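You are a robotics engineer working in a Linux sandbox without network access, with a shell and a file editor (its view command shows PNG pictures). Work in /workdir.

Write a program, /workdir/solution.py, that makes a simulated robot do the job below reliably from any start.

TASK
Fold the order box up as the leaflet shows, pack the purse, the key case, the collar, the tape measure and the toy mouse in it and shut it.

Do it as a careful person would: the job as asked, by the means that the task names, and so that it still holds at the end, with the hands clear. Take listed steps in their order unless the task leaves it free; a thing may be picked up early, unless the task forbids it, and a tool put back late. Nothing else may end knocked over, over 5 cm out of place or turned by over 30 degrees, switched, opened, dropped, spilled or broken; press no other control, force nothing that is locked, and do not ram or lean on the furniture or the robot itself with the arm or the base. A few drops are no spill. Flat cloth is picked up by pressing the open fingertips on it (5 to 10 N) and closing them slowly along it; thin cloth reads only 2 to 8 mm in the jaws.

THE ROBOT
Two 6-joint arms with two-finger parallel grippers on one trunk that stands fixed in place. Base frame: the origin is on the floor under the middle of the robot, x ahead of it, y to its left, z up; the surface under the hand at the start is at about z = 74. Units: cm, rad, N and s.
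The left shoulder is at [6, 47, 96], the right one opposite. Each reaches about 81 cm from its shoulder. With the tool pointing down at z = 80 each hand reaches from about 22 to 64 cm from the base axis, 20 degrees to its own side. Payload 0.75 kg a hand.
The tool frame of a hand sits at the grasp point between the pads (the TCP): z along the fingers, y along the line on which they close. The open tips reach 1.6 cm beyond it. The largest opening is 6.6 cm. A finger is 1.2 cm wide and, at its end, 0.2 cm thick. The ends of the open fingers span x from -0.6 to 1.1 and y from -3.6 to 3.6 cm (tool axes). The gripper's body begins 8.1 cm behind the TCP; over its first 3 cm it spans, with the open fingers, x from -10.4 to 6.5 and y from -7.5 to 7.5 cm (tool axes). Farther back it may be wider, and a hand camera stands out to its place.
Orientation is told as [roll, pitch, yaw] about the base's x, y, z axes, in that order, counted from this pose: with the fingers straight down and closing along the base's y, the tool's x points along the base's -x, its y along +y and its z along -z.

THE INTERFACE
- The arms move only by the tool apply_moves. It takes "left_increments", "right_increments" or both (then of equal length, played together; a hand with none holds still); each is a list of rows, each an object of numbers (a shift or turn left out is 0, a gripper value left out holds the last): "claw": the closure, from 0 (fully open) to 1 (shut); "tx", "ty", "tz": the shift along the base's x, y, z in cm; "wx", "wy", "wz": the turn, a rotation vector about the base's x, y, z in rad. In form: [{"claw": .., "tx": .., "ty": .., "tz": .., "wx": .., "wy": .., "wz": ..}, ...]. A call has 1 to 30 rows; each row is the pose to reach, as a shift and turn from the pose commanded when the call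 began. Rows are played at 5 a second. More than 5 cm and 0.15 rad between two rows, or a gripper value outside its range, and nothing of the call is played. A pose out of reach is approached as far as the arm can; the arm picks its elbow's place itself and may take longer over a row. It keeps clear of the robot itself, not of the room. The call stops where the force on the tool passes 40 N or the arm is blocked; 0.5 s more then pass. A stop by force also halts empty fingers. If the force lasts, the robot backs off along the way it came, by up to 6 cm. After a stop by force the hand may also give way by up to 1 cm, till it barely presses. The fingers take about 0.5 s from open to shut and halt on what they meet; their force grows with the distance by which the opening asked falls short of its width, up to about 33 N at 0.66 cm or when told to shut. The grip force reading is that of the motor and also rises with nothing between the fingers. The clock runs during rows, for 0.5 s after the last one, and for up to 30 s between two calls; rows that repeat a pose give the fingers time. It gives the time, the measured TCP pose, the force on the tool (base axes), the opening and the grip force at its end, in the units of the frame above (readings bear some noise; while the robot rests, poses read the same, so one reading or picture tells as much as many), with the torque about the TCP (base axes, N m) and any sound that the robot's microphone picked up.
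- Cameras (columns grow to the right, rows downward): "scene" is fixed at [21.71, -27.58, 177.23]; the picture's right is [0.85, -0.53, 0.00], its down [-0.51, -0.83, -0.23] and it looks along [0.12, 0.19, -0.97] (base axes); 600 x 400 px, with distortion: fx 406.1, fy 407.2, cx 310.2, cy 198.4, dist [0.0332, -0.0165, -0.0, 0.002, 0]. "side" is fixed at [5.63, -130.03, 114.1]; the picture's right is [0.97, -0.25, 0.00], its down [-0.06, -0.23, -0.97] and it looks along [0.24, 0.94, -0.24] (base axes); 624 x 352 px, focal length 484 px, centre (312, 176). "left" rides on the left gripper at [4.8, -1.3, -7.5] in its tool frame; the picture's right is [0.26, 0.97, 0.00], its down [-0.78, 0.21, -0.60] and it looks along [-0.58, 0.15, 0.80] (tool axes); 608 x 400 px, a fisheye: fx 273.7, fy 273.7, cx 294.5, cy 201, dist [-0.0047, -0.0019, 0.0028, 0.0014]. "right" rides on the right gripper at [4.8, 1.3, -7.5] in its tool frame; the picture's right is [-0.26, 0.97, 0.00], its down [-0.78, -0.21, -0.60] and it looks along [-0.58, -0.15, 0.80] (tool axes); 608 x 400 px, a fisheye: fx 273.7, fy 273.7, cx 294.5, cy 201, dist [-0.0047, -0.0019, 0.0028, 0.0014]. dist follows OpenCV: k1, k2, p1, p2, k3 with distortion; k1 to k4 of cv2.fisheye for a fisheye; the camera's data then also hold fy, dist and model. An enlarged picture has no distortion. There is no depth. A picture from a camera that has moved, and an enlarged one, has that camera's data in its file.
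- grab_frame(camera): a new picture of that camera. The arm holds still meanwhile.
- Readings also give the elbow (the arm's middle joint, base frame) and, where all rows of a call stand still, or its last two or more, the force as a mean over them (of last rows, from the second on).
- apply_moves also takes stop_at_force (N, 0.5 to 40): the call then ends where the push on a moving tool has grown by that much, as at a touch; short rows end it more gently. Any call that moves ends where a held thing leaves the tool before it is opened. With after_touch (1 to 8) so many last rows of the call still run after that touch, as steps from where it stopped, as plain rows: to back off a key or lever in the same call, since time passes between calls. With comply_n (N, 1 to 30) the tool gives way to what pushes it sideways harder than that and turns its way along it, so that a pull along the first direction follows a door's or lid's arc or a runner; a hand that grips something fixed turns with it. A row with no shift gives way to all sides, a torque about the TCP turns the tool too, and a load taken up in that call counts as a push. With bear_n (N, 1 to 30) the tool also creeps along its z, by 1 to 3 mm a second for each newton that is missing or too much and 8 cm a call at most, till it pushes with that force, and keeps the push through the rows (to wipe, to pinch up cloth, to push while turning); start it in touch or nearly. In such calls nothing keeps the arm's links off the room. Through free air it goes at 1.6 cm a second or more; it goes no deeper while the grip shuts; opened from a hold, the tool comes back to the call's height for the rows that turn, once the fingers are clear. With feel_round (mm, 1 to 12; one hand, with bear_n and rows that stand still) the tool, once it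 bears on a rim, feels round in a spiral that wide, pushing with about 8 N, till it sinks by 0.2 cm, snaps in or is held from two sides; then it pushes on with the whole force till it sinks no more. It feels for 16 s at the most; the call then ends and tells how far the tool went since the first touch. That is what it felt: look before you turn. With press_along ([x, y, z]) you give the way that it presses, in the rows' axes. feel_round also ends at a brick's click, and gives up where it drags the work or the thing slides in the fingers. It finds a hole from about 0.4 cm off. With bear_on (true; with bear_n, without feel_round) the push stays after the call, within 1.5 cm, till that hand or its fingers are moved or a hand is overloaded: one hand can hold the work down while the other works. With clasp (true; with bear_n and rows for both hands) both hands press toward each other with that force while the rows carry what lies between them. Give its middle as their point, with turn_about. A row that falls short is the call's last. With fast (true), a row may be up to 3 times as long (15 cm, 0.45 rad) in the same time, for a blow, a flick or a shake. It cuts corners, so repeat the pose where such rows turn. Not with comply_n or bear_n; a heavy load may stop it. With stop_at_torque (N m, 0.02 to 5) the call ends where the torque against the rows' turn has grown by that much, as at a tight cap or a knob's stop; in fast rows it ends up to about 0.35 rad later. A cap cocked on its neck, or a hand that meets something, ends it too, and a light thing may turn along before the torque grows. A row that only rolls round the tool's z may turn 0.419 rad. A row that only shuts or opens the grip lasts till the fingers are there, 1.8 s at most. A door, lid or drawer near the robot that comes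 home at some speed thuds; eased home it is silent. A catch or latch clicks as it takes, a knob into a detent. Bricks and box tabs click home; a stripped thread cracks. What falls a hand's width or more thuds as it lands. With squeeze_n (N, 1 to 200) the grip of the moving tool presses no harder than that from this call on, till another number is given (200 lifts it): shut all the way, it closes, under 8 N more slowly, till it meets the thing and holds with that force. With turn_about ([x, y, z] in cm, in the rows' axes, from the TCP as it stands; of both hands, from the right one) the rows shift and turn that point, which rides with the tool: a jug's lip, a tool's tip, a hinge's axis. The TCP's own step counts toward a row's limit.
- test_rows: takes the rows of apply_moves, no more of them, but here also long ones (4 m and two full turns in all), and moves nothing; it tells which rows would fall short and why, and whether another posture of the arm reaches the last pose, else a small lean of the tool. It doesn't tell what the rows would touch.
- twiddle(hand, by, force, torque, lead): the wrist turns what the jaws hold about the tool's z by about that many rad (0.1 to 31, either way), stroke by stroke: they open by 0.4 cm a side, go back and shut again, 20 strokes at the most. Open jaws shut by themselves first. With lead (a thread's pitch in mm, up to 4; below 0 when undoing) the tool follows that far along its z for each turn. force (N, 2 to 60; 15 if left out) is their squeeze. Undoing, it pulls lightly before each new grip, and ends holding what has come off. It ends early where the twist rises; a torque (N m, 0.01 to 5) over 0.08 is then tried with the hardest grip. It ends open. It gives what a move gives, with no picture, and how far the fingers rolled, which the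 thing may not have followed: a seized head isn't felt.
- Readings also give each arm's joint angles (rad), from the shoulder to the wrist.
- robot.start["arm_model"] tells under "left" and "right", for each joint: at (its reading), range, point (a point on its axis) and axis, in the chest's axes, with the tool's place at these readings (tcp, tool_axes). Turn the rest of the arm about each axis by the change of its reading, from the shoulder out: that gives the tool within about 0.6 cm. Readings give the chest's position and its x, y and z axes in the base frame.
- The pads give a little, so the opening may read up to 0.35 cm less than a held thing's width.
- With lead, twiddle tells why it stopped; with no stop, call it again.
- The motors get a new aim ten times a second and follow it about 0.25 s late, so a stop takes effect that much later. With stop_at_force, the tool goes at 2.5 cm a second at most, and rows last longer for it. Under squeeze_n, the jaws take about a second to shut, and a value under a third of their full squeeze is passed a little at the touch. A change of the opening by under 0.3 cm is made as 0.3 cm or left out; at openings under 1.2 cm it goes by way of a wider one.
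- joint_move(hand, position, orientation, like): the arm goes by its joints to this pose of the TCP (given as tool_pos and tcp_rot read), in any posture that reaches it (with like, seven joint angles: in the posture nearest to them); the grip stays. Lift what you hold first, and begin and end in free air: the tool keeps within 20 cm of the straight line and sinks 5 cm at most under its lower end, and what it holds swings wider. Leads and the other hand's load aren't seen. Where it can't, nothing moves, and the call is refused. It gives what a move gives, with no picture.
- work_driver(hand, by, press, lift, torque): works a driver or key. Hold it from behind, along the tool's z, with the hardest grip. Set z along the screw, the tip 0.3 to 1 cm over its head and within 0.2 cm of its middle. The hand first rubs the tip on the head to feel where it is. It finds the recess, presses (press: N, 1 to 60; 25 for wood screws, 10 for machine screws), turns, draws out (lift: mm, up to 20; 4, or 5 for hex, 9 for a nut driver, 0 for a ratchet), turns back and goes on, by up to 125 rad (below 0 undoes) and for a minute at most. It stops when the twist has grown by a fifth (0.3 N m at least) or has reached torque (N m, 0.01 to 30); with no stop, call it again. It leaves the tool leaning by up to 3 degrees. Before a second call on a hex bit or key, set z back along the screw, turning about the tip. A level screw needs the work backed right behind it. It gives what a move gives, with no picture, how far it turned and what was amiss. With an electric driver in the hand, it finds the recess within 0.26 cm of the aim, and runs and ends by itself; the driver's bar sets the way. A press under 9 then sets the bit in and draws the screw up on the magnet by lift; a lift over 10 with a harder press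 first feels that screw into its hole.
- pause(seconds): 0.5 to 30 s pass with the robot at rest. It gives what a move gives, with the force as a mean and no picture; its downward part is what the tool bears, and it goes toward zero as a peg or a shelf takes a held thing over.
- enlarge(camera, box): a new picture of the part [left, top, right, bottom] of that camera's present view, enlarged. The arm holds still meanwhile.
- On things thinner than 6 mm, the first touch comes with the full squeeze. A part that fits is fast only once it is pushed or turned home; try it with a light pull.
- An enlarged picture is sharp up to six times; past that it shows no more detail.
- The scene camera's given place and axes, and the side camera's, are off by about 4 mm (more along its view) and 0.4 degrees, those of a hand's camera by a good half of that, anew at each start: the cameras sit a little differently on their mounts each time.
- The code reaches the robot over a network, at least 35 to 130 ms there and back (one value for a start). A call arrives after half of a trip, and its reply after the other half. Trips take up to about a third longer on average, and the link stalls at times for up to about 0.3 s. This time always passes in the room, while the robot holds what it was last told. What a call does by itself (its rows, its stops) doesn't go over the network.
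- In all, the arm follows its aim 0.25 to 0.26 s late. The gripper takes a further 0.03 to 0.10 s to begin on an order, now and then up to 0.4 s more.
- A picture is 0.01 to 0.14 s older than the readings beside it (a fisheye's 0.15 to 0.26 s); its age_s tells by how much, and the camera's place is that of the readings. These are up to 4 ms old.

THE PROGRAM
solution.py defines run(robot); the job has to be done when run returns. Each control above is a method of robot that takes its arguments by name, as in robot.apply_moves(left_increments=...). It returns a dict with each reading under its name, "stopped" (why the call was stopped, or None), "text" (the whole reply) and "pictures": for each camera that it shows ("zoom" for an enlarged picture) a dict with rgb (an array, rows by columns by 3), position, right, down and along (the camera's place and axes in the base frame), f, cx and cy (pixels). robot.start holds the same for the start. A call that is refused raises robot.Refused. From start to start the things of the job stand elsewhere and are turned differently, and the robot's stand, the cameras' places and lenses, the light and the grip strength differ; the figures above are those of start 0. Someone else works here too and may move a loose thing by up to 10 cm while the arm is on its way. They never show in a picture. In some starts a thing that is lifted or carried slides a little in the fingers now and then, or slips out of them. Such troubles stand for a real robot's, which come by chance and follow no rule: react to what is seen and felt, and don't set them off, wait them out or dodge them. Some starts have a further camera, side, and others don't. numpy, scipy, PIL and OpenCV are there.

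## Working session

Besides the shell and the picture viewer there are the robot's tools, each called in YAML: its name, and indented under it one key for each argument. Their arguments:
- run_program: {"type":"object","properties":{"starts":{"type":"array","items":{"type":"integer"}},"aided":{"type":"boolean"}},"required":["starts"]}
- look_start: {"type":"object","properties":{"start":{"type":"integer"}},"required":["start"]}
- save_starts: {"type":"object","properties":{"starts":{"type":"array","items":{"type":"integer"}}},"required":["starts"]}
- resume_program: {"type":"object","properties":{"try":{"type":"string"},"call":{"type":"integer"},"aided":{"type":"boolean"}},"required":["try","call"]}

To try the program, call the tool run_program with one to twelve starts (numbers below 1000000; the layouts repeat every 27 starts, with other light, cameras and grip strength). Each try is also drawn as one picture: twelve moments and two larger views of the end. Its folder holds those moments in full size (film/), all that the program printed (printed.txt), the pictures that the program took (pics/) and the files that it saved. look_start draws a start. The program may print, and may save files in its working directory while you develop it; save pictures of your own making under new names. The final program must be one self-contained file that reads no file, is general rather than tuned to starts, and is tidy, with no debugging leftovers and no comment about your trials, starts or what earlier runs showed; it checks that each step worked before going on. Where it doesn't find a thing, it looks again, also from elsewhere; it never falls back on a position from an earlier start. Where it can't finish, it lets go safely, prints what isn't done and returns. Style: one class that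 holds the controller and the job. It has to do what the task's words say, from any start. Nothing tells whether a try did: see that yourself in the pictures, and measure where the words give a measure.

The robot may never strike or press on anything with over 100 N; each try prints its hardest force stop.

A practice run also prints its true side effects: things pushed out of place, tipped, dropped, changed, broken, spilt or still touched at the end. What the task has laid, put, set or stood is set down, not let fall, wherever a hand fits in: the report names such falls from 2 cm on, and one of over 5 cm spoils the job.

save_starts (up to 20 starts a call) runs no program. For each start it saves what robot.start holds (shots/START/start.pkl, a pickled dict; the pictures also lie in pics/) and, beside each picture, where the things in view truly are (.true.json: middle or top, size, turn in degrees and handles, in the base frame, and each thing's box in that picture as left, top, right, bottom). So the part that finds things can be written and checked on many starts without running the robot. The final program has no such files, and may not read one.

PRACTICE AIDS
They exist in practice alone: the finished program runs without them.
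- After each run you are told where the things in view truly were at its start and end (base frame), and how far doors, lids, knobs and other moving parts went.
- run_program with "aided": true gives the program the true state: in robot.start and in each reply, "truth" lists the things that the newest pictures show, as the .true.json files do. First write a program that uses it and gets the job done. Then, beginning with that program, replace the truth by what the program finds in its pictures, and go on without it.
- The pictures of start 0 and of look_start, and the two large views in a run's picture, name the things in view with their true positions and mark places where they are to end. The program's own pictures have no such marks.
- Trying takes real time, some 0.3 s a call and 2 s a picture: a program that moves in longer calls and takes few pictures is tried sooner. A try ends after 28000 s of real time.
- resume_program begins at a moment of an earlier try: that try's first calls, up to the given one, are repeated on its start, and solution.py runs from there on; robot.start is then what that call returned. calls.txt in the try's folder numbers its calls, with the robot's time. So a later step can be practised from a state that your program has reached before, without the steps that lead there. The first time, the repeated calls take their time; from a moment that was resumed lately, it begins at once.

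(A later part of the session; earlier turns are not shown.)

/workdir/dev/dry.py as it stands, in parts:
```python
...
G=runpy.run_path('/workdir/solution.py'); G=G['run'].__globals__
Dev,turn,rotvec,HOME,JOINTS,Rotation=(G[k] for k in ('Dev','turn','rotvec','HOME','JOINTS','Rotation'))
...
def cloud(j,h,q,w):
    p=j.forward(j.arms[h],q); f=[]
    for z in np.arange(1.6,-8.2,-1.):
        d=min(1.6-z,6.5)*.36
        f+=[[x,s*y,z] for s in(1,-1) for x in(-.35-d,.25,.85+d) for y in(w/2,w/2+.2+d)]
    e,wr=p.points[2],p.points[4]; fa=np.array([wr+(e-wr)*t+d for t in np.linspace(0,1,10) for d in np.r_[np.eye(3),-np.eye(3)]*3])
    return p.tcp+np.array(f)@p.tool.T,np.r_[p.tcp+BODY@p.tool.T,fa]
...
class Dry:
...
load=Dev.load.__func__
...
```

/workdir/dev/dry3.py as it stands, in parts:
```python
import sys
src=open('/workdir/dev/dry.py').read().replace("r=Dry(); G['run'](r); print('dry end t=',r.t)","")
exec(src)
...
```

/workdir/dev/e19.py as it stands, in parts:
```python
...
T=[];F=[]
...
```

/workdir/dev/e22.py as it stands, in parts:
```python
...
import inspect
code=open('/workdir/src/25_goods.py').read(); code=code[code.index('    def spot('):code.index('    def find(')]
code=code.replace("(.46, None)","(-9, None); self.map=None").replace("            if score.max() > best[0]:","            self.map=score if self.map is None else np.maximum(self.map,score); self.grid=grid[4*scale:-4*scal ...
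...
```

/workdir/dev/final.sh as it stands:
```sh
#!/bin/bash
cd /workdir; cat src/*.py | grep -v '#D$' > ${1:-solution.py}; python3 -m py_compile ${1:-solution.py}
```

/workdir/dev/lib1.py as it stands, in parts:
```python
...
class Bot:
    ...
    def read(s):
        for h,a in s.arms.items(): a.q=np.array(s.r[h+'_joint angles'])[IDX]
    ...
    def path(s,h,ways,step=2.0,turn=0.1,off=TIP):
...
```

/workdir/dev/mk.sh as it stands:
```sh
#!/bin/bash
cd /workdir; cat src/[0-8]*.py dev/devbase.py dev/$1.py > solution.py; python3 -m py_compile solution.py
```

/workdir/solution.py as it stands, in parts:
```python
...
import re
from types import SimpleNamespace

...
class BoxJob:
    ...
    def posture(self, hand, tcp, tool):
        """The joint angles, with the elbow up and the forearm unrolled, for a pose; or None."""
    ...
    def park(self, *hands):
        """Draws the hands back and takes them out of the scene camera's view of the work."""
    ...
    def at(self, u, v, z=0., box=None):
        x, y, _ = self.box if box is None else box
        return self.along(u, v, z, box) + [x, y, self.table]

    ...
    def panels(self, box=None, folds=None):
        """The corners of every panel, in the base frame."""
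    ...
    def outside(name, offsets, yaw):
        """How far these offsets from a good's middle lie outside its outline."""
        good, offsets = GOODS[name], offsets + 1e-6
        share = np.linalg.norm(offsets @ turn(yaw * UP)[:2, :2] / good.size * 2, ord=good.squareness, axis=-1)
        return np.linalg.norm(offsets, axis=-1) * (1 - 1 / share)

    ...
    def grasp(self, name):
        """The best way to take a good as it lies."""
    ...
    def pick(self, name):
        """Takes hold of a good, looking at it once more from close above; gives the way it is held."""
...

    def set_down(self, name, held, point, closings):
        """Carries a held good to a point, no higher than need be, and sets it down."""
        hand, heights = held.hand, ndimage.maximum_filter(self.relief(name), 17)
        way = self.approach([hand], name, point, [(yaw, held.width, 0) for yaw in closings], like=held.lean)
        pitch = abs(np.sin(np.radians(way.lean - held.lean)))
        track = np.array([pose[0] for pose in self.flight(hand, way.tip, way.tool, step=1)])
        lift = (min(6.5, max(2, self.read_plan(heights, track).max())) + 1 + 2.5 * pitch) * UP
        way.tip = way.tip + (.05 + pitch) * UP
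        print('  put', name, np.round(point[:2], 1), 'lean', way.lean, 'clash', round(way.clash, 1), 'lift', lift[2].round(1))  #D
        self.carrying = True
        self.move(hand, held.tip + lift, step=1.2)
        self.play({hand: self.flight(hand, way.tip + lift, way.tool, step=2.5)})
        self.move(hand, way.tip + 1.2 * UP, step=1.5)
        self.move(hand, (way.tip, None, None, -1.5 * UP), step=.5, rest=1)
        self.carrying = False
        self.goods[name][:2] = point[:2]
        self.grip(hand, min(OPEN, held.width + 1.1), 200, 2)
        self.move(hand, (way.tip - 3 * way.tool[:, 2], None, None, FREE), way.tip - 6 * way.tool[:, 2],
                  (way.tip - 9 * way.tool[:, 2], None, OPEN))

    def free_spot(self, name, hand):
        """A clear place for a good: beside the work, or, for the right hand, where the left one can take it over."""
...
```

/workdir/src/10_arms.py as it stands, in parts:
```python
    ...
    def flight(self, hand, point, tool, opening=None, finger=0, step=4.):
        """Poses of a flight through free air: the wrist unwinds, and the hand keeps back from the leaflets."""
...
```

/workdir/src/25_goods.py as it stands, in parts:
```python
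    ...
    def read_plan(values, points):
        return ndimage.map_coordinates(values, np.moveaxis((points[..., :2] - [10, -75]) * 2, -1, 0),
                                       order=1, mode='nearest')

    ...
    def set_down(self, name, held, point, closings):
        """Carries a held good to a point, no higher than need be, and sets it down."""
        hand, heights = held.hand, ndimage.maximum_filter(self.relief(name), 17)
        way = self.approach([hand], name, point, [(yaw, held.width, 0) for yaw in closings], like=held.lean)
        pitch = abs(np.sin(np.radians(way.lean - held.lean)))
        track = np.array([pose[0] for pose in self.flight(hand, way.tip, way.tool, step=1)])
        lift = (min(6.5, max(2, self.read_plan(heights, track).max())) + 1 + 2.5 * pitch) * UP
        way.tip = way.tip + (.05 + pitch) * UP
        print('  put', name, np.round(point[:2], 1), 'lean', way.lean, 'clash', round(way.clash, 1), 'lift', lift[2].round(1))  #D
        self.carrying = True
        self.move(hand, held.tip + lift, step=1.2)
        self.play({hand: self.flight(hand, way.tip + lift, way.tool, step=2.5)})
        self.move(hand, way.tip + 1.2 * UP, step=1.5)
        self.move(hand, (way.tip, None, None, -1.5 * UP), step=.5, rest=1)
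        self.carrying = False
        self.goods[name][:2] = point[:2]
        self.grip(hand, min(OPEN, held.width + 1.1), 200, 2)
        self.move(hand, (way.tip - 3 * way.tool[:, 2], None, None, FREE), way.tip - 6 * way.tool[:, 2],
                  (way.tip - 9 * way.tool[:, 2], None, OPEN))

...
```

```bash
cd /workdir; sed -n 48,62p runs/091_start36/log.txt | cut -c1-200; echo; sed -n 148,180p runs/091_start46/log.txt | cut -c1-160; echo; grep -A50 "== ready_lid" runs/091_start43/log.txt | grep -v SAVED | cut -c1-160 | head -40; tail -8 runs/091_start43/log.txt; echo; sed -n 130,145p runs/091_start53/log.txt | cut -c1-160
```

```text
JUDGE 3 near wall est [0] true [0.3]
SAVED j3 call 196 t 383.1
  crack 13 [-0.09  1.8  22.    6.36  5.85  6.33  6.29  5.51  5.4   5.37  5.33] g 3.6 F 27.0 [ 0.6  0.5 -0.3]
look 217 t425 [ 45.77 -13.01   0.16] err [0.25 0.18] 0.2 q314/315 NW14?/13
JUDGE 4 near wall est [13] true [13.8]
SAVED j4 call 217 t 425.1
  crack 10 [-0.07  2.1  24.43  5.74  5.29  5.81  5.74  4.92  4.59  4.59  4.51] g 6.0 F 33.0 [ 0.4 -0.3]
NOTE 233 ['stopped in row 7 (right hand): the force on the tool passed its limit at 40 N (the readings are from after the stop); the commanded pose is now the measured one']
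Trying again, as a move was stopped: stopped in row 7 (right hand): the force on the tool passed its limit at 40 N (the readings are from after the stop); the commanded pose is now the measured one.
look 239 t468 [ 46.   -12.89   0.61] err [0.27 0.19] -0.4 q312/312 NWg13/12
JUDGE 5 near wing est [11] true [None]
SAVED j5 call 239 t 468.1
look 247 t486 [ 41.02 -13.11   1.17] err [0.3  0.18] 0.2 q336/336
  crack 10 [-0.09  1.2  22.    6.29  6.25  6.55  6.51  6.25  6.22  5.66  5.07] g 0.1 F 16.0 [ 0.1  0.1  0.2  0.1 -0.3]
look 270 t531 [ 39.37 -13.07   0.84] err [0.24 0.21] -0.2 q324/324 FW3?/4

  put key case [43.3  2. ] lean 0 clash 0.0 lift 6.6
look 528 t1170 [38.64  5.28  0.79] err [-0.26 -0.52] 0.8 q171/183
  see key case [-0.25  0.  ] 0.82
look 530 t1170 [38.64  5.29  0.79] err [-0.26 -0.51] 0.8 q171/184
  see purse [0. 0.] 0.91
  pick purse left lean -34 w 4.2 clash 0.0 shift [ 0.75 -0.12] 0 score 0.88 
  width 0.0
Trying again, as the purse is not in the fingers.
look 540 t1191 [38.64  5.29  0.79] err [-0.26 -0.51] 0.8 q171/184
  see purse [-8.88  0.12] 0.91
  pick purse left lean -8 w 4.2 clash 0.0 shift [0.12 0.  ] 0 score 0.92 steep
  width 4.13
  put purse [34.1  2. ] lean -8 clash 0.0 lift 6.6
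look 554 t1218 [38.65  5.3   0.81] err [-0.25 -0.51] 0.8 q170/187
  see purse [-0.5   0.13] 0.91
look 556 t1218 [38.64  5.3   0.81] err [-0.26 -0.5 ] 0.8 q172/186
  see tape measure [0. 0.] 0.94
  pick tape measure left lean 0 w 4.1 clash 0.0 shift [-0.12 -0.25] 0 score 0.97 steep
  width 4.49
  put tape measure [42.9  8.1] lean 0 clash 0.0 lift 6.6
NOTE 564 ['stopped in row 4 (left hand): the held thing left the tool; the commanded pose is now the measured one']
Trying again, as a move was stopped: stopped in row 4 (left hand): the held thing left the tool; the commanded pose is now the measured one.
look 569 t1240 [38.64  5.31  0.77] err [-0.25 -0.49] 0.8 q175/188
  see tape measure [-2.38 -1.5 ] 0.94
  pick tape measure left lean 0 w 4.1 clash 0.0 shift [ 0.   -0.12] 0 score 0.98 steep
  width 4.56
  put tape measure [42.9  8.1] lean 0 clash 0.0 lift 6.6
look 583 t1265 [38.65  5.33  0.81] err [-0.25 -0.47] 0.8 q173/187
  see tape measure [ 0.   -0.38] 0.96
look 585 t1265 [38.66  5.32  0.81] err [-0.24 -0.48] 0.8 q172/186
  see collar [0. 0.] 0.86
  pick collar left lean 0 w 4.0 clash 0.0 shift [ 0.   -0.12] 0 score 0.81 steep
  width 4.13

== ready_lid
look 376 t834 [39.02  3.96  0.48] err [0.6  0.63] 0.5 q287/306
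  tip angle 159 r 3.5 push 0.0
look 387 t866 [38.87  4.05  1.13] err [0.55 0.62] 0.1 q189/200 NWg93/95
JUDGE 14 near wing est [97] true [92.9]
  tip angle 166 r 3.6 push 4.0
look 396 t890 [38.82  4.07  1.07] err [0.5  0.64] 0.1 q187/208 FWg97/99
JUDGE 15 far wing est [95] true [97.4]
  tip angle 119 r 3.5 push 3.0
look 405 t912 [38.82  4.34  1.01] err [0.51 0.91] 0.0 q192/215 F69/67
JUDGE 16 flap est [67] true [68.6]
== raise_back
look 421 t955 [38.72  4.46  0.98] err [0.5  0.93] -0.0 q192/216 BW68?/19 L4?/0 NWg102?/97
JUDGE 17 back wall est [19] true [None]
look 429 t984 [38.65  4.58  0.86] err [0.43 1.05] -0.1 q232/275 BW90?/35 L15?/0
JUDGE 18 back wall est [34] true [None]
== pack
look 432 t991 [38.52  4.72  0.84] err [0.4  0.99] -0.2 q303/341
  see toy mouse [0. 0.] 0.88
  pick toy mouse left lean 23 w 2.6 clash 0.0 shift [0.   0.12] 3 score 0.82 steep
  width 2.58
  put toy mouse [38.5  4.7] lean 23 clash 0.0 lift 6.6
look 450 t1029 [36.69  1.78  1.21] err [0.48 0.85] 0.2 q291/326 BW34?/28
  see toy mouse [0.  0.5] 0.85
look 452 t1029 [36.69  1.67  1.22] err [0.47 0.74] 0.2 q281/314
  see key case [0. 0.] 0.84
  pick key case left lean 0 w 3.0 clash 0.0 shift [-0.12 -0.12] 0 score 0.86 steep
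  width 2.91
  put key case [41.4 -1.6] lean -8 clash 0.0 lift 6.9
look 466 t1060 [36.69  1.66  1.2 ] err [0.47 0.73] 0.2 q280/319 BW31?/29
  see key case [ 0.   -0.12] 0.86
look 468 t1060 [36.69  1.67  1.19] err [0.47 0.74] 0.2 q281/318
  see purse [0. 0.] 0.93
  pick purse left lean 0 w 4.2 clash 0.0 shift [-0.25  0.12] 0 score 0.93 steep
  width 4.12
  put purse [32.2 -1.6] lean 0 clash 0.0 lift 6.6
look 482 t1089 [36.68  1.88  1.08] err [0.46 0.65] 0.1 q283/325
  see purse [-0.12  0.13] 0.93
look 484 t1089 [36.68  1.88  1.09] err [0.46 0.65] 0.1 q290/338
  see tape measure [0. 0.] 0.94
  see tape measure [-0.12  0.  ] 0.97
look 524 t1145 [36.62  1.78  1.18] err [0.5  0.66] 0.2 q276/335
  see collar [-0.12  0.  ] 0.89
SAVED pack call 525 t 1144.8
== close
look 549 t1213 [36.73  1.87  1.2 ] err [0.51 0.24] 0.2 q385/429 BW88?/91 L94?/90 F86?/90 NWg93?/97
  lid [104 104 104  99  92  85  98 105 102  86  93 104 103 104 102  97  90  72  48  51] 8.799999999999999
SAVED close call 552 t 1222.4

look 454 t1036 [38.46  5.61  1.39] err [-0.54  0.46] 0.4 q164/181
  see key case [0. 0.] 0.81
  pick key case left lean -34 w 5.6 clash 0.0 shift [ 0.   -0.38] 0 score 0.82 
  width 5.53
  put key case [42.5 25.5] lean -34 clash 0.0 lift 6.6
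NOTE 462 ['stopped in row 8 (left hand): the held thing left the tool; the commanded pose is now the measured one']
Trying again, as a move was stopped: stopped in row 8 (left hand): the held thing left the tool; the commanded pose is now the measured one.
look 467 t1059 [38.46  5.61  1.37] err [-0.54  0.46] 0.4 q163/177
  see key case [-8.12 -3.5 ] 0.93
  pick key case left lean -29 w 3.0 clash 0.0 shift [0.38 0.12] 0 score 0.96 
  width 2.92
  put key case [43.1  2.3] lean -8 clash 0.0 lift 7.5
look 481 t1088 [38.46  5.61  1.4 ] err [-0.54  0.46] 0.4 q162/179
  see key case [-0.25  0.  ] 0.95
look 483 t1088 [38.45  5.6   1.4 ] err [-0.55  0.45] 0.4 q162/178
  see purse [0. 0.] 0.9
```

```bash
cd /workdir; for f in runs/09[01]_start*/log.txt; do echo -n "$(basename $(dirname $f)): "; awk '/== raise_sides/{p=1} p&&/^JUDGE/{ $1="";$2=""; gsub(/ est /,":"); gsub(/ true /,"/"); gsub(/[][]/,""); gsub(/near /,"n"); gsub(/far /,"f"); gsub(/ ear/,"E"); gsub(/ +/,""); printf "%s ",$0}' $f; echo; done | cut -c1-420
```

```text
090_start1: nwall:92/88.1 fwall:90/91.4 fbackE:90/88.4 nbackE:94/90.3 nfrontE:86/88.0 ffrontE:84/87.1 frontwall:90,88,92/89.5,88.1,91.1 nwing:96/90.8 fwing:94/98.5 flap:67/69.3 backwall:19/None backwall:37/None 
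090_start10: nwall:93/90.4 fwall:91/90.4 fbackE:88/88.8 nbackE:90/88.0 nfrontE:90/88.6 ffrontE:90/87.9 frontwall:90,88,92/89.5,88.3,90.9 nwing:95/91.9 fwing:102/97.2 flap:67/68.8 backwall:19/None backwall:36/None 
090_start12: nwall:90/90.1 fwall:90/89.1 fbackE:88/87.1 nbackE:88/87.9 nfrontE:90/88.6 ffrontE:86/86.6 frontwall:90,88,92/89.5,88.1,91.2 nwing:95/94.3 fwing:98/98.3 flap:65/65.6 backwall:18/None backwall:33/None 
090_start14: nwall:92/89.8 fwall:89/90.8 fbackE:86/88.3 nbackE:88/89.9 nfrontE:88/88.5 ffrontE:86/87.0 frontwall:90,88,92/89.5,87.9,91.4 nwing:92/89.7 fwing:96/97.8 flap:67/70.6 backwall:21/None backwall:36/None 
090_start17: nwall:90/89.0 fwall:91/91.0 fbackE:90/87.1 nbackE:90/88.2 nfrontE:86/87.8 ffrontE:84/87.3 frontwall:90,88,92/89.5,88.4,90.8 nwing:93/89.7 fwing:96/98.9 flap:68/68.2 backwall:18/None backwall:34/None 
090_start18: nwall:93/90.7 fwall:90/89.0 fbackE:88/87.2 nbackE:90/87.3 nfrontE:90/88.5 ffrontE:86/87.7 frontwall:90,88,92/89.5,87.3,92.0 nwing:96/93.8 fwing:97/96.7 flap:65/67.2 backwall:19/None backwall:34/None 
090_start22: nwall:92/90.4 fwall:92/90.2 fbackE:88/86.9 nbackE:88/86.5 nfrontE:92/90.1 ffrontE:90/87.6 frontwall:90,88,92/89.5,88.2,91.1 nwing:96/94.2 fwing:99/96.4 flap:67/66.8 backwall:18/19.5 backwall:35/34.8 
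090_start23: nwall:92/89.6 fwall:92/91.9 fbackE:86/86.9 nbackE:90/88.2 nfrontE:90/88.9 ffrontE:88/87.9 frontwall:90,88,92/89.5,87.4,91.8 nwing:95/92.9 fwing:95/97.0 flap:64/67.2 backwall:18/None backwall:32/None 
090_start5: nwall:93/90.5 fwall:89/90.2 fbackE:88/88.4 nbackE:88/88.0 nfrontE:90/89.4 ffrontE:86/85.9 frontwall:90,88,92/89.5,88.1,91.1 nwing:97/94.1 fwing:100/97.8 flap:66/69.9 backwall:21/None backwall:36/None 
090_start6: nwall:90/89.2 fwall:90/90.0 fbackE:90/89.2 nbackE:90/88.4 nfrontE:90/88.0 ffrontE:86/86.5 frontwall:90,88,92/89.5,88.0,91.2 nwing:95/92.4 fwing:96/98.4 flap:68/70.3 backwall:19/None backwall:36/None 
090_start7: nwall:91/88.5 fwall:90/90.0 fbackE:88/87.5 nbackE:90/87.3 nfrontE:86/88.0 ffrontE:82/86.9 frontwall:90,88,92/89.5,87.8,91.4 nwing:97/93.4 fwing:97/98.1 flap:65/67.3 backwall:19/None backwall:37/None 
090_start9: nwall:91/89.7 fwall:88/89.6 fbackE:88/88.4 nbackE:88/88.1 nfrontE:88/88.3 ffrontE:88/88.3 frontwall:90,88,92/89.5,87.8,91.4 nwing:95/92.5 fwing:95/97.7 flap:62/66.2 backwall:19/None backwall:37/None 
091_start29: nwall:92/91.0 fwall:91/89.3 fbackE:90/89.0 nbackE:88/88.2 nfrontE:88/88.1 ffrontE:88/87.9 frontwall:90,88,92/89.5,87.9,91.4 nwing:94/93.7 fwing:97/96.6 flap:64/68.1 backwall:20/None backwall:33/None 
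091_start30: 
091_start31: nwall:92/90.1 fwall:89/88.0 fbackE:86/87.7 nbackE:88/88.1 nfrontE:90/89.2 ffrontE:88/87.6 frontwall:90,88,92/89.5,87.3,91.9 nwing:97/93.7 fwing:98/96.5 flap:65/63.6 backwall:18/None backwall:35/35.2 
091_start34: nwall:91/90.0 fwall:89/89.2 fbackE:88/87.2 nbackE:88/88.0 nfrontE:88/88.7 ffrontE:88/88.2 frontwall:90,88,92/89.5,88.2,91.0 nwing:96/94.2 fwing:97/98.0 flap:64/67.6 backwall:19/None backwall:34/None 
091_start35: nwall:92/89.8 fwall:90/89.7 fbackE:86/87.4 nbackE:88/89.9 nfrontE:90/88.1 ffrontE:88/87.2 frontwall:90,88,92/89.5,87.3,91.9 nwing:92/90.0 fwing:96/96.9 flap:61/67.5 backwall:20/None backwall:37/None 
091_start36: nwall:92/90.0 fwall:90/89.8 fbackE:88/88.5 nbackE:88/88.7 nfrontE:88/88.1 ffrontE:88/88.1 frontwall:90,88,92/89.5,88.2,91.0 nwing:95/91.8 fwing:96/98.2 flap:66/68.7 backwall:18/None backwall:36/None 
091_start40: nwall:93/90.6 fwall:90/89.7 fbackE:86/87.7 nbackE:86/88.3 nfrontE:90/89.0 ffrontE:84/86.9 frontwall:90,88,92/89.5,88.4,90.8 nwing:96/94.1 fwing:100/97.7 flap:65/67.7 backwall:17/None backwall:35/None 
091_start43: nwall:92/90.4 fwall:89/89.5 fbackE:90/88.7 nbackE:90/88.0 nfrontE:88/88.5 ffrontE:86/87.7 frontwall:90,88,92/89.5,88.0,91.2 nwing:97/92.9 fwing:95/97.4 flap:67/68.6 backwall:19/None backwall:34/None 
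091_start46: nwall:91/88.5 fwall:91/90.1 fbackE:90/88.6 nbackE:88/88.0 nfrontE:90/88.4 ffrontE:84/87.4 frontwall:90,88,92/89.5,87.6,91.6 nwing:95/92.1 fwing:98/98.2 flap:65/64.8 backwall:18/None backwall:33/None 
091_start47: nwall:92/89.5 fwall:89/91.9 fbackE:90/87.6 nbackE:90/88.0 nfrontE:86/87.3 ffrontE:84/87.3 frontwall:90,88,92/89.5,88.1,91.1 nwing:97/94.0 fwing:94/98.9 flap:67/68.3 backwall:18/None backwall:34/None 
091_start52: 
091_start53: nwall:93/91.2 fwall:90/88.3 fbackE:86/87.2 nbackE:86/87.2 nfrontE:86/88.8 ffrontE:84/88.3 frontwall:90,88,92/89.5,87.9,91.3 nwing:96/93.2 fwing:98/97.5 flap:65/66.7 backwall:17/None backwall:33/34.3 
```

```bash
cd /workdir; grep -h -A3 "pick key case" runs/09[01]*/log.txt | grep -v "^--" | tr '\n' ' ' | sed 's/pick key/\npick key/g' | sed 's/  */ /g; s/look.*//; s/see key.*//; s/shift.*score/s/' | cut -c1-190 | grep -v "lean 0 w 3.0.*lean 0 clash 0.0 lift [0-9.]* $"; echo; sed -n 432,452p runs/091_start43/calls.txt | cut -c1-200; ls runs/091_start43/film; grep -A5 "pick toy mouse" runs/09[01]*/log.txt | grep "lean\|look" | cut -d/ -f2- | sed 's/log.txt//' | cut -c1-120 | grep -v "lean 0" | grep -A1 "put" | head -60
```

```text
 
pick key case left lean 0 w 3.0 clash 0.0 s 0.87 steep width 0.0 Trying again, as the key case is not in the fingers. 
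pick key case left lean 16 w 3.0 clash 0.0 s 0.85 steep width 2.93 put key case [36.5 33.5] lean 16 clash 0.0 lift 3.5 NOTE 125 ['stopped in row 9 (left hand): the held thing left the tool; 
pick key case left lean -23 w 3.0 clash 0.0 s 0.84 width 2.93 put key case [43.6 1.6] lean 0 clash 0.0 lift 7.6 
pick key case left lean 0 w 3.0 clash 0.0 s 0.84 steep width 2.92 put key case [43.2 2. ] lean 0 clash 0.5 lift 6.6 
pick key case left lean 0 w 3.0 clash 0.0 s 0.84 steep width 2.91 put key case [43.5 1.6] lean 0 clash 0.5 lift 6.6 
pick key case left lean 0 w 3.0 clash 0.0 s 0.86 steep width 2.93 put key case [43.7 1.5] lean 0 clash 0.2 lift 6.6 
pick key case left lean -16 w 3.0 clash 0.0 s 0.82 width 2.93 put key case [42.9 0.9] lean -8 clash 0.0 lift 6.9 
pick key case left lean 0 w 3.0 clash 0.0 s 0.85 steep width 2.93 put key case [43.6 1.5] lean 0 clash 0.6 lift 6.6 
pick key case left lean 0 w 3.0 clash 0.0 s 0.82 steep width 2.91 put key case [43.7 1.5] lean 0 clash 0.4 lift 6.6 
pick key case left lean -23 w 5.6 clash 0.0 s 0.84 width 5.52 put key case [34.5 31.5] lean -23 clash 0.0 lift 6.6 NOTE 544 ['stopped in row 7 (left hand): the held thing left the tool; the 
pick key case left lean -8 w 3.0 clash 0.0 s 0.86 steep width 3.0 put key case [34.5 25. ] lean -8 clash 0.0 lift 5.2 
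pick key case left lean -8 w 5.6 clash 0.0 s 0.85 steep width 5.52 put key case [48.5 20.5] lean -8 clash 0.0 lift 5.2 
pick key case left lean 8 w 3.0 clash 0.3 s 0.88 steep width 2.94 put key case [43.3 2.2] lean 0 clash 0.0 lift 6.9 
pick key case left lean 0 w 5.6 clash 0.0 s 0.85 steep width 5.54 put key case [41.5 20. ] lean 0 clash 0.0 lift 3.5 
pick key case left lean -23 w 5.6 clash 0.0 s 0.82 width 5.53 put key case [34. 32.] lean -23 clash 0.0 lift 6.6 
pick key case left lean 0 w 3.0 clash 0.0 s 0.84 steep width 2.94 put key case [43.7 1.5] lean 0 clash 0.6 lift 6.6 
pick key case left lean 0 w 3.0 clash 0.0 s 0.83 steep width 3.0 put key case [43.4 1.6] lean 0 clash 0.5 lift 6.6 
pick key case left lean 0 w 3.0 clash 0.0 s 0.86 steep width 2.91 put key case [41.4 -1.6] lean -8 clash 0.0 lift 6.9 
pick key case left lean -34 w 5.6 clash 0.0 s 0.82 width 5.53 put key case [42.5 25.5] lean -34 clash 0.0 lift 6.6 NOTE 462 ['stopped in row 8 (left hand): the held thing left the tool; the 
pick key case left lean -29 w 3.0 clash 0.0 s 0.96 width 2.92 put key case [43.1 2.3] lean -8 clash 0.0 lift 7.5 

432 991.2 s enlarge
433 991.8 s enlarge
434 998.8 s apply_moves
435 1000.0 s apply_moves
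436 1000.0 s grab_frame
437 1001.4 s apply_moves
438 1002.9 s apply_moves
439 1005.7 s apply_moves
440 1007.8 s apply_moves
441 1014.4 s apply_moves
442 1018.4 s apply_moves
443 1020.0 s apply_moves
444 1021.3 s apply_moves
445 1022.9 s apply_moves
446 1025.3 s apply_moves
447 1029.3 s apply_moves
448 1029.4 s enlarge
449 1029.5 s grab_frame
450 1029.7 s enlarge
451 1030.2 s enlarge
452 1030.6 s enlarge
00_0s.png
01_35s.png
02_89s.png
03_125s.png
04_199s.png
05_288s.png
06_443s.png
07_620s.png
08_771s.png
09_908s.png
10_1085s.png
11_1222s.png
090_start1/-  put toy mouse [38.8  4.8] lean 16 clash 0.0 lift 6.6
090_start1/-look 531 t1187 [38.76  4.82 -0.28] err [ 0.8  -0.78] -0.3 q185/207
--
090_start14/-  put toy mouse [38.7  5. ] lean 8 clash 0.0 lift 6.6
090_start14/-look 488 t1157 [38.84  4.83  1.26] err [ 0.01 -0.18] 0.3 q162/191
--
090_start17/-  put toy mouse [38.8  4.7] lean -8 clash 0.0 lift 6.6
090_start17/-look 433 t1007 [38.85  4.65  1.16] err [ 0.8  -0.49] 0.2 q195/221
--
090_start18/-  put toy mouse [38.9  4.9] lean -29 clash 0.0 lift 6.8
090_start18/-look 466 t1072 [38.92  4.72  1.64] err [-0.52 -0.15] -0.4 q193/217
--
090_start5/-  put toy mouse [40.  31.5] lean -23 clash 0.0 lift 3.5
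090_start5/-look 133 t249 [ 40.3  -21.27  21.03] err [-0.77  0.6 ] 0.0 q346/346
--
090_start9/-  put toy mouse [ 64. -24.] lean -34 clash 0.0 lift 3.0
090_start9/-look 95 t179 [ 31.93 -17.58 -19.55] err [-1.47  0.64] -0.5 q243/244
--
090_start9/-  put toy mouse [ 64. -24.] lean -16 clash 0.0 lift 7.5
090_start9/-look 464 t1082 [38.46  4.88 -3.96] err [-1.44  1.  ] 0.0 q282/308 BW35?/35 L3?/0
--
090_start9/-  put toy mouse [ 64. -24.] lean -16 clash 0.0 lift 3.3
090_start9/-look 478 t1111 [38.25  4.97 -7.2 ] err [-1.45  0.99] -0.2 q274/312
--
090_start9/-  put toy mouse [ 64. -24.] lean -16 clash 0.0 lift 3.3
090_start9/-look 492 t1140 [38.25  5.   -7.27] err [-1.45  0.92] -0.3 q279/309
--
090_start9/-  put toy mouse [ 64. -24.] lean -16 clash 0.0 lift 3.3
090_start9/-look 506 t1169 [38.26  5.01 -7.31] err [-1.44  0.93] -0.3 q283/317
--
090_start9/-  put toy mouse [ 64. -24.] lean -16 clash 0.0 lift 3.0
090_start9/-look 520 t1198 [38.24  4.96 -7.94] err [-1.46  0.98] 0.1 q280/316
--
090_start9/-  put toy mouse [ 64. -24.] lean -16 clash 0.0 lift 3.3
090_start9/-look 534 t1226 [38.23  4.96 -7.95] err [-1.47  0.98] 0.1 q280/314
--
090_start9/-  put toy mouse [ 64. -24.] lean -16 clash 0.0 lift 3.3
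090_start9/-look 548 t1255 [38.24  4.99 -7.92] err [-1.46  1.01] 0.1 q284/322
--
090_start9/-  put toy mouse [ 64. -24.] lean -16 clash 0.0 lift 3.3
090_start9/-look 562 t1284 [38.24  4.97 -7.93] err [-1.46  0.99] 0.1 q277/310
--
090_start9/-  put toy mouse [ 64. -24.] lean -16 clash 0.0 lift 3.0
090_start9/-look 576 t1313 [38.23  4.96 -7.94] err [-1.46  0.98] 0.1 q280/319
--
090_start9/-  put toy mouse [ 64. -24.] lean -16 clash 0.0 lift 3.3
091_start29/:  pick toy mouse left lean 8 w 2.6 clash 0.0 shift [0.25 0.  ] 0 score 0.79 steep
091_start29/-  put toy mouse [48.5 20.5] lean 8 clash 0.0 lift 3.5
091_start29/-  pick key case left lean -8 w 3.0 clash 0.0 shift [0.12 0.  ] 0 score 0.86 steep
--
091_start31/-  put toy mouse [39.   4.4] lean -8 clash 0.0 lift 6.6
091_start31/-look 450 t1025 [38.98  4.73  1.6 ] err [-0.06  0.86] 0.6 q268/315
--
091_start36/-  put toy mouse [33.5  7. ] lean -34 clash 0.0 lift 3.0
091_start36/-look 108 t201 [ 32.19 -17.59 -19.84] err [0.17 0.2 ] 0.2 q231/231
--
091_start40/-  put toy mouse [38.9  4.9] lean -29 clash 0.0 lift 6.8
091_start40/-look 567 t1293 [39.14  4.48  1.46] err [-0.67  0.26] -0.5 q311/347 BW34?/33 NWg94/96
--
091_start43/-  put toy mouse [38.5  4.7] lean 23 clash 0.0 lift 6.6
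```

```bash
cd /workdir; cat dev/dry.py | head -70
```

```text
#!/usr/bin/env python3
# dry run of solution.py: kinematics only. usage: dry.py RUN TAG  (state), checks reach, row limits and clearances
import sys,pickle,runpy,numpy as np
sys.dont_write_bytecode=True
G=runpy.run_path('/workdir/solution.py'); G=G['run'].__globals__
Dev,turn,rotvec,HOME,JOINTS,Rotation=(G[k] for k in ('Dev','turn','rotvec','HOME','JOINTS','Rotation'))
def grid(x,y,z):
    g=np.stack(np.meshgrid(*[np.linspace(a,b,max(2,int((b-a)/1.5)+1)) for a,b in (x,y,z)],indexing='ij'),-1)
    m=np.zeros(g.shape[:3],bool); m[[0,-1]]=1; m[:,[0,-1]]=1; m[:,:,[0,-1]]=1; return g[m]
BODY=np.r_[grid((-2.5,2.5),(-7.5,7.5),(-11,-8.1)),grid((-10.4,-5),(-3,3),(-15,-9.5)),grid((2.5,6.5),(-3,3),(-11,-8.1)),grid((-3,3),(-3,3),(-22,-11))]
def cloud(j,h,q,w):
    p=j.forward(j.arms[h],q); f=[]
    for z in np.arange(1.6,-8.2,-1.):
        d=min(1.6-z,6.5)*.36
        f+=[[x,s*y,z] for s in(1,-1) for x in(-.35-d,.25,.85+d) for y in(w/2,w/2+.2+d)]
    e,wr=p.points[2],p.points[4]; fa=np.array([wr+(e-wr)*t+d for t in np.linspace(0,1,10) for d in np.r_[np.eye(3),-np.eye(3)]*3])
    return p.tcp+np.array(f)@p.tool.T,np.r_[p.tcp+BODY@p.tool.T,fa]
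from scipy.spatial import cKDTree
class Dry:
    Refused=RuntimeError
    def __init__(s): s.start={'time':0,'pictures':{}}; s.t=0; s.j=None; s.log=[]
    def bind(s,j):
        s.j=j; s.cmd={h:a.origin for h,a in j.arms.items()}; s.q={h:a.command.copy() for h,a in j.arms.items()}; s.w={h:a.opening for h,a in j.arms.items()}
        s.way={h:a.way.copy() for h,a in j.arms.items()}; s.rd={h:a.read.copy() for h,a in j.arms.items()}; j.reply=s.reply()
    def reply(s):
        r={'time':s.t,'stopped':None,'text':''}
        for h,a in s.j.arms.items():
            q=np.zeros(7); q[JOINTS]=s.rd[h]; p=s.j.forward(a,s.rd[h])
            r.update({h+'_joint angles':q,h+'_tool_pos':p.tcp,h+'_tcp_rot':Rotation.from_matrix(p.tool@HOME).as_euler('xyz'),h+'_ft_force':np.zeros(3),h+'_torque':np.zeros(3),h+'_grip_width':s.w[h],h+'_grip_force':5.})
        return r
    def apply_moves(s,**kw):
        j=s.j; rows={h:kw[h+'_increments'] for h in j.arms if h+'_increments' in kw}; n=len(next(iter(rows.values()))); last=dict(s.cmd); worst=[99,99,99,99]
        for i in range(n):
            for h in rows:
                r=rows[h][i]; a=j.arms[h]; g=lambda *k:np.array([r.get(x,0) for x in k]); p=s.cmd[h][0]+g('tx','ty','tz'); R=turn(g('wx','wy','wz'))@s.cmd[h][1]
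                if np.linalg.norm(p-last[h][0])>5 or np.linalg.norm(rotvec(R@last[h][1].T))>.15: print('  !! ROW TOO LONG',h,i,np.linalg.norm(p-last[h][0]),np.linalg.norm(rotvec(R@last[h][1].T)))
                last[h]=p,R; q=j.inverse(a,p,R,s.q[h])
                if q is None: print('  !! command out of reach',h,p); continue
                s.q[h]=q; wt=j.forward(a,q).weight; s.rd[h]=np.clip(s.rd[h],q+j.lag(np.ones(6),wt),q+j.lag(-np.ones(6),wt))
                if 'claw' in r: s.w[h]=6.6*(1-r['claw'])
                worst[3]=min(worst[3],q[2])
            C={h:cloud(j,h,s.rd[h]+j.deviation(a.error,0,j.forward(a,s.rd[h]).weight),s.w[h]) for h,a in j.arms.items()}
            worst[0]=min(worst[0],cKDTree(np.vstack(C['left'])).query(np.vstack(C['right']))[0].min())
            for h in rows:
                B=C[h][1]; worst[1]=min(worst[1],B[:,2].min()-74); A=np.vstack(C[h]); worst[2]=min(worst[2],np.maximum(A[:,0]-17.5,A[:,2]-82).min())
        s.cmd=last; s.t+=n*.2+.6
        if worst[0]<3 or worst[1]<2 or worst[2]<1.5 or worst[3]<.5: print(f'  !! t={s.t:.0f} hands {worst[0]:.1f} table {worst[1]:.1f} platform {worst[2]:.1f} elbow {worst[3]:.2f}',list(rows))
        return s.reply()
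    def pause(s,seconds): s.t+=seconds; return s.reply()
    def joint_move(s,hand,position,orientation):
        s.cmd[hand]=np.array(position),Rotation.from_euler('xyz',orientation).as_matrix()@HOME; s.rd[hand]=s.q[hand]=s.j.inverse(s.j.arms[hand],*s.cmd[hand],s.q[hand]); return s.reply()
load=Dev.load.__func__
def dload(c,robot,run,tag):
    j=load(c,robot,run,tag); robot.bind(j); return j
Dev.load=classmethod(dload); Dev.dry=True
Dev.see=lambda s,tag='',*a,**k:print('see',tag,f't={s.reply["time"]:.0f}')
Dev.show=lambda *a,**k:None; Dev.save=lambda s,t:None; Dev.refit=lambda s,*a,**k:True
r=Dry(); G['run'](r); print('dry end t=',r.t)
```

```bash
cd /workdir; dev/mk.sh x7; cat > dev/dry4.py <<'E'
import sys,glob,os,io,contextlib,inspect
src=open('/workdir/dev/dry.py').read().replace("r=Dry(); G['run'](r); print('dry end t=',r.t)","")
exec(src)
GOODS,TIP,UP=G['GOODS'],G['TIP'],G['UP']
Dev.snap=lambda s,h:G['SimpleNamespace'](position=np.zeros(3)); Dev.spot=lambda *a:True; Dev.score=0
def boxpts(j):
    P=[]
    for name,c in zip(G['PANELS'],j.panels()):
        if name=='base': continue
        for k in range(1,len(c)-1):
            for a in np.linspace(0,1,40):
                for b in np.linspace(0,1-a,max(2,int(40*(1-a)))): P.append(c[0]+a*(c[k]-c[0])+b*(c[k+1]-c[0]))
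    return cKDTree(np.array(P))
runs=sys.argv[1:] or [os.path.basename(os.path.dirname(f)) for f in sorted(glob.glob('/workdir/runs/09[01]*/st_raise_back.pkl'))]
for run in runs:
    r=Dry(); j=Dev.load(r,run,'raise_back'); T=boxpts(j); res={}; held=[None]
    play=j.play
    def P(paths,rest=0,**o):
        st=[(f.function,f.lineno) for f in inspect.stack() if f.function in('pick','set_down','park')][0]
        for h,poses in paths.items():
            for tcp,tool,w,_ in poses:
                f,b=cloud(j,h,j.posture(h,tcp,tool),w)
                for lab,X in (('f',f),('b',b))+((('g',tcp+held[0]@tool.T),) if j.carrying else ()):
                    d=T.query(X)[0]; k=(cur,st[0][:3]+str(st[1]),lab); res[k]=min(res.get(k,99),d.min())
        play(paths,rest,**o)
    j.play=P
    def grip(hand,opening,n,rows=1):
        j.arms[hand].opening=r.w[hand]=opening or W[0]; return j.arms[hand].opening
    j.grip=grip; W=[0]
    with contextlib.redirect_stdout(io.StringIO()):
        for cur in GOODS:
            j.park('left','right'); W[0]=j.grasp(cur).width
            h=j.pick(cur)
            g=G['plan'](3,(-3,-3),(3,3)); g=g[j.outside(cur,g,j.goods[cur][2])<0]+j.goods[cur][:2]
            held[0]=(np.insert(g,2,j.table,-1)-(h.tip-h.tool@TIP))@h.tool
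            if h.hand=='left' and h.width<5.2:
                a=j.box[2]+(0 if cur=='toy mouse' else np.pi/2); j.set_down(cur,h,j.at(*GOODS[cur].slot),[a]); j.goods[cur][2]=a+np.pi/2
            else: j.set_down(cur,h,j.free_spot(cur,h.hand),np.radians(range(0,180,20)))
            j.park('left','right')
    print(run,' '.join(f'{k[0][:3]}:{k[1]}{k[2]}={v:.1f}' for k,v in res.items() if v<(.75 if k[2]!='b' else 1.5)))
E
timeout 570 python3 dev/dry4.py 091_start43 090_start18 091_start40 090_start1 091_start53 090_start5; grep -n "self.move\|self.play\|self.fly" solution.py | sed -n '/pick/,$p' | head -0; awk '/def pick/,/def free_spot/{if($0~/self\.(move|play|fly)/)print NR": "$0}' solution.py | cut -c1-120;  awk '/def park/,/def let_go/{if($0~/self\.(move|play|fly)/)print NR": "$0}' solution.py | cut -c1-120
```

```text
091_start43 toy:set942g=0.0 col:set942g=0.6 col:set944f=0.4 col:set948f=0.7
090_start18 
091_start40 
090_start1 
091_start53 
090_start5 
913:         self.fly(way.hand, way.tip - 8.5 * way.tool[:, 2], way.tool, OPEN, rest=2)
922:         self.move(way.hand, (way.tip - 3 * way.tool[:, 2], None, way.opening), step=2)
923:         self.move(way.hand, way.tip, step=.8, rest=1)
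941:         self.move(hand, held.tip + lift, step=1.2)
942:         self.play({hand: self.flight(hand, way.tip + lift, way.tool, step=2.5)})
943:         self.move(hand, way.tip + 1.2 * UP, step=1.5)
944:         self.move(hand, (way.tip, None, None, -1.5 * UP), step=.5, rest=1)
948:         self.move(hand, (way.tip - 3 * way.tool[:, 2], None, None, FREE), way.tip - 6 * way.tool[:, 2],
440:             self.play(low)
442:             self.play({hand: self.flight(hand, np.array([26, 46 if hand == 'left' else -52, self.table + 27]), HOME
```

```bash
cd /workdir; python3 - <<'E'
def sub(f,a,b):
    s=open(f).read(); assert s.count(a)==1,(f,a,s.count(a)); open(f,'w').write(s.replace(a,b))
G='src/25_goods.py'
sub(G,'''        pitch = abs(np.sin(np.radians(way.lean - held.lean)))
        track = np.array([pose[0] for pose in self.flight(hand, way.tip, way.tool, step=1)])
        lift = (min(6.5, max(2, self.read_plan(heights, track).max())) + 1 + 2.5 * pitch) * UP
        way.tip = way.tip + (.05 + pitch) * UP
''','''        track, tools, *_ = map(np.array, zip(*self.flight(hand, way.tip, way.tool, step=1)))
        tilts = np.linalg.norm((tools @ held.tool[2])[:, :2], axis=1)       # of the good, along the track
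        lift = (np.max(np.clip(self.read_plan(heights, track), 2, 6.5) + 2.8 * tilts) + 1.1) * UP
        way.tip = way.tip + (.05 + tilts[-1]) * UP
''')
E
dev/mk.sh x7; timeout 570 python3 dev/dry4.py
```

```text
090_start1 
090_start10 
090_start12 col:pic923f=0.7
090_start14 pur:pic923f=0.3
090_start17 
090_start18 
090_start22 
090_start23 
090_start5 
090_start6 
090_start7 
090_start9 toy:par442f=0.5 toy:pic913f=0.4 toy:pic913b=0.1 toy:set942f=0.0 toy:set942b=0.1 toy:set943f=0.3 toy:set943b=0.9 toy:set944f=0.2 toy:set944b=0.4 toy:set948f=0.2 toy:set948b=0.4 key:pic923f=0.7
091_start29 pur:pic923f=0.5
091_start31 tap:pic923f=0.7
091_start34 
091_start35 
091_start36 
091_start40 
091_start43 col:set944f=0.4
091_start46 
091_start47 
091_start53 
```

```bash
cd /workdir; rm -rf dev/src_092; cp -r src dev/src_092; dev/final.sh dev/final.py; python3 -m pyflakes dev/final.py 2>&1 | head; wc dev/final.py; awk 'length>120{print FILENAME":"FNR": "length}' <(cat dev/final.py) | wc -l; for f in src/*.py; do awk 'length>120 && !/#D$/{print FILENAME":"FNR": "$0}' $f; done
```

```text
python3.13: No module named pyflakes
 1467 10285 83267 dev/final.py
41
src/00_head.py:29: FINGERS = np.array([(.25 + side * (.6 + .36 * min(back, 6.5)), finger * (.01 + out * (.2 + .36 * min(back, 6.5))), 1.6 - back)
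src/00_head.py:44:     'inner wall': ('wall top', (0, 1), ((8.9, 14.3), (8.58, 19.69), (6.9, 19.69), (6.6, 19.89), (3.6, 19.89), (3.3, 19.69))),
src/00_head.py:50:     'far back ear': ('far wall', (0, -1), ((9.3, -8.2), (9.3, -14.09), (13.35, -14.09), (14.38, -12.08), (14.38, -8.2))),
src/00_head.py:87:             weights += [[own[k - 1] + (own[k] - own[k - 1]) * (step + more) / count for more in (.5, .6)] for step in range(count)]
src/10_arms.py:216:         poses = [(place, begin.tool, arm.opening) for place in np.linspace(begin.tcp, first, int(np.ceil((begin.tcp - first)[0] / 2.5)) + 1)[1:]]
src/10_arms.py:219:             poses.append((np.r_[place[:2], max(place[2], pose.tcp[2])], pose.tool, arm.opening + (opening - arm.opening) * share))
src/10_arms.py:220:         poses += [(place, tool, opening) for place in np.linspace(last, tcp, int(np.ceil((tcp - last)[0] / 2.5)) + 1)[1:]]
src/20_sight.py:58:         for (name, (parent, (du, dv), outline)), degrees in zip(PANELS.items(), self.folds.values() if folds is None else folds):
src/20_sight.py:115:             fit = least_squares(lambda x: np.r_[((project(nudged(cam, x), points) - pixels) * out).sum(1), .3 * x[:3], 3 * x[3:]],
src/20_sight.py:141:         if (np.abs(fit.fun[:-len(x)]) < .5).sum() < max(least, .6 * found.sum()) or (spread[:3] * [1, 1, 20]).max() > .25:
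src/20_sight.py:202:             shadows = (cam.position + (corners - cam.position) * (self.table - cam.position[2]) / (corners[:, 2:] - cam.position[2])
src/20_sight.py:206:             score = cv2.matchTemplate(card, (inside / inside.sum() - ring / ring.sum()).astype(np.float32), cv2.TM_CCORR)
src/20_sight.py:293:                 position, rot = self.mounted(cam, errors[hand]) if hand else (cam[0] + scene[:3], turn(scene[3:]) @ cam[1])
src/25_goods.py:18:         leaflets = ndimage.binary_opening(ndimage.median_filter(foreign, 7) & bare & (grid[..., 0] > 52), np.ones((17, 5)))
src/25_goods.py:25:         self.heights = np.maximum(self.heights, 2.5 * ndimage.binary_opening((foreign | spotted) & bare, np.ones((2, 2))))
src/25_goods.py:41:             heights = np.maximum(heights, np.where((np.abs(u) < 9.4) & (-30 < v) & (v < -8.4), -.7 * v - 2, 5.6 * walls))
src/25_goods.py:59:             return np.dstack([(dx * dx - dy * dy).sum(-1), 2 * (dx * dy).sum(-1)]), (dx * dx + dy * dy).sum(-1, keepdims=True)
src/25_goods.py:75:                      * match(edges, np.divide(*directions(off[..., None]), where=rim, out=np.zeros_like(offsets)) / rim.sum()))
src/25_goods.py:79:                 best = score.max(), np.r_[grid[4 * scale:-4 * scale, 4 * scale:-4 * scale].reshape(-1, 2)[score.argmax()], yaw]
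src/25_goods.py:108:                 closings, (0, 8, -8, 16, -16, 23, -23, 29, -29, 34, -34, 39, -39, -44), (0, 7, -7, 14, -14), (0, np.pi)):
src/25_goods.py:109:             tool = turn((yaw + flip - np.pi / 2) * UP) @ turn([np.radians(tilt), 0, 0]) @ turn([0, np.radians(lean), 0]) @ HOME
src/25_goods.py:120:                 ways.append(SimpleNamespace(hand=hand, tip=tip, tool=tool, yaw=yaw, width=width, opening=opening, lean=lean,
src/25_goods.py:133:                     'toy mouse': [(across + off, width + 2 * off ** 2, 250 * off ** 2) for off in (0, .2, -.2, .45, -.45)]}
src/25_goods.py:134:         return self.approach(HANDS, name, place, closings.get(name, [(yaw, width, 0) for yaw in np.arange(12) * np.pi / 12]))
src/30_fold.py:29:         self.play({hand: self.line(hand, [(self.at(*spots[hand], .3), None, None, -9 * UP)], step=.4) for hand in HANDS})
src/30_fold.py:33:         self.play({hand: [self.line(hand, [(self.at(*spots[hand], .3, box), None, None, 4 * unit(travel[hand]) - 9 * UP)],
src/30_fold.py:35:         self.play({hand: self.line(hand, [(self.at(*spots[hand], height, place), None, None, FREE) for height in (.8, 8)])
src/30_fold.py:91:         press = press - np.clip(24 - np.linalg.norm(self.reply[hand + '_ft_force']), 0, 8) * UP     # friction takes its share
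src/30_fold.py:128:                   *(hinge + width * ray(degrees) - .8 * out - 1.2 * UP for degrees in (30, 45, 60) if degrees > now + 12),
src/30_fold.py:137:                           for radius, degrees in ((reach, angle - 25), (reach, .62 * angle), (width + 1.5, .6 * angle))),
src/30_fold.py:161:                   spot(2.5, -1), spot(4, -1) + 6 * UP, (spot(5, -.5) + 10 * UP, None, OPEN), finger=outer, step=1.2, rest=2)
src/30_fold.py:189:         self.move(hand, stop(3.8, 5.6, 10, 5.2), stop(4.2, 4.2, 6, 4.5), stop(5, 2.6, 3, 3.7, 4), stop(6, 1.5, 0, 2.6, 4),
src/30_fold.py:193:         self.move(hand, stop(6.2, .5, 0, 2.4), stop(7, .65, 0, 1.55), stop(7.9, .9, 0, .6), finger=inner, step=.3, rest=2)
src/30_fold.py:257:         self.move(hand, self.push_lid(75, 5, 14, 45), self.push_lid(50, 0, 16, 45), (self.at(0, -31, 18), None, OPEN), step=2.5, rest=2)
src/30_fold.py:261:         """The right hand swings the lid over and spans its crease; the left one tucks the flap in and presses the lid home."""
src/30_fold.py:276:         hinge, top, front = self.at(0, -8.45, 5.55), self.at(0, 8.1, 5.9), -self.stance((0, -1), (-1, 0), 0, 0, 0, -1)[1]
src/30_fold.py:285:         self.move('right', (self.push_lid(90, 18, 11, 45)[0], None, OPEN), self.push_lid(90, 25, 7, 45)[0], finger=front, step=1)
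src/30_fold.py:300:         self.play({'left': self.line('left', [self.at(0, 6.5, 6), (self.at(0, 6.5, 5.6), None, None, -2 * UP)], step=.4),
src/30_fold.py:322:         light = np.percentile(sample(cam.image, project(cam, self.at(grid[..., 0], grid[..., 1], 5.7)))[..., 1], 75, axis=0)
src/40_job.py:86:         self.stand('near wall', (5, 28, 4, 18), 89, 80, (-9.1, -2), (-1, 0), (0, -1), 5.43, 150, 18, lean=6, tilt=8, slide=4)
src/40_job.py:164:         steps = [('measure the arms', self.prepare), ('make room', self.clear_room), ('start the creases', self.start_creases),
```

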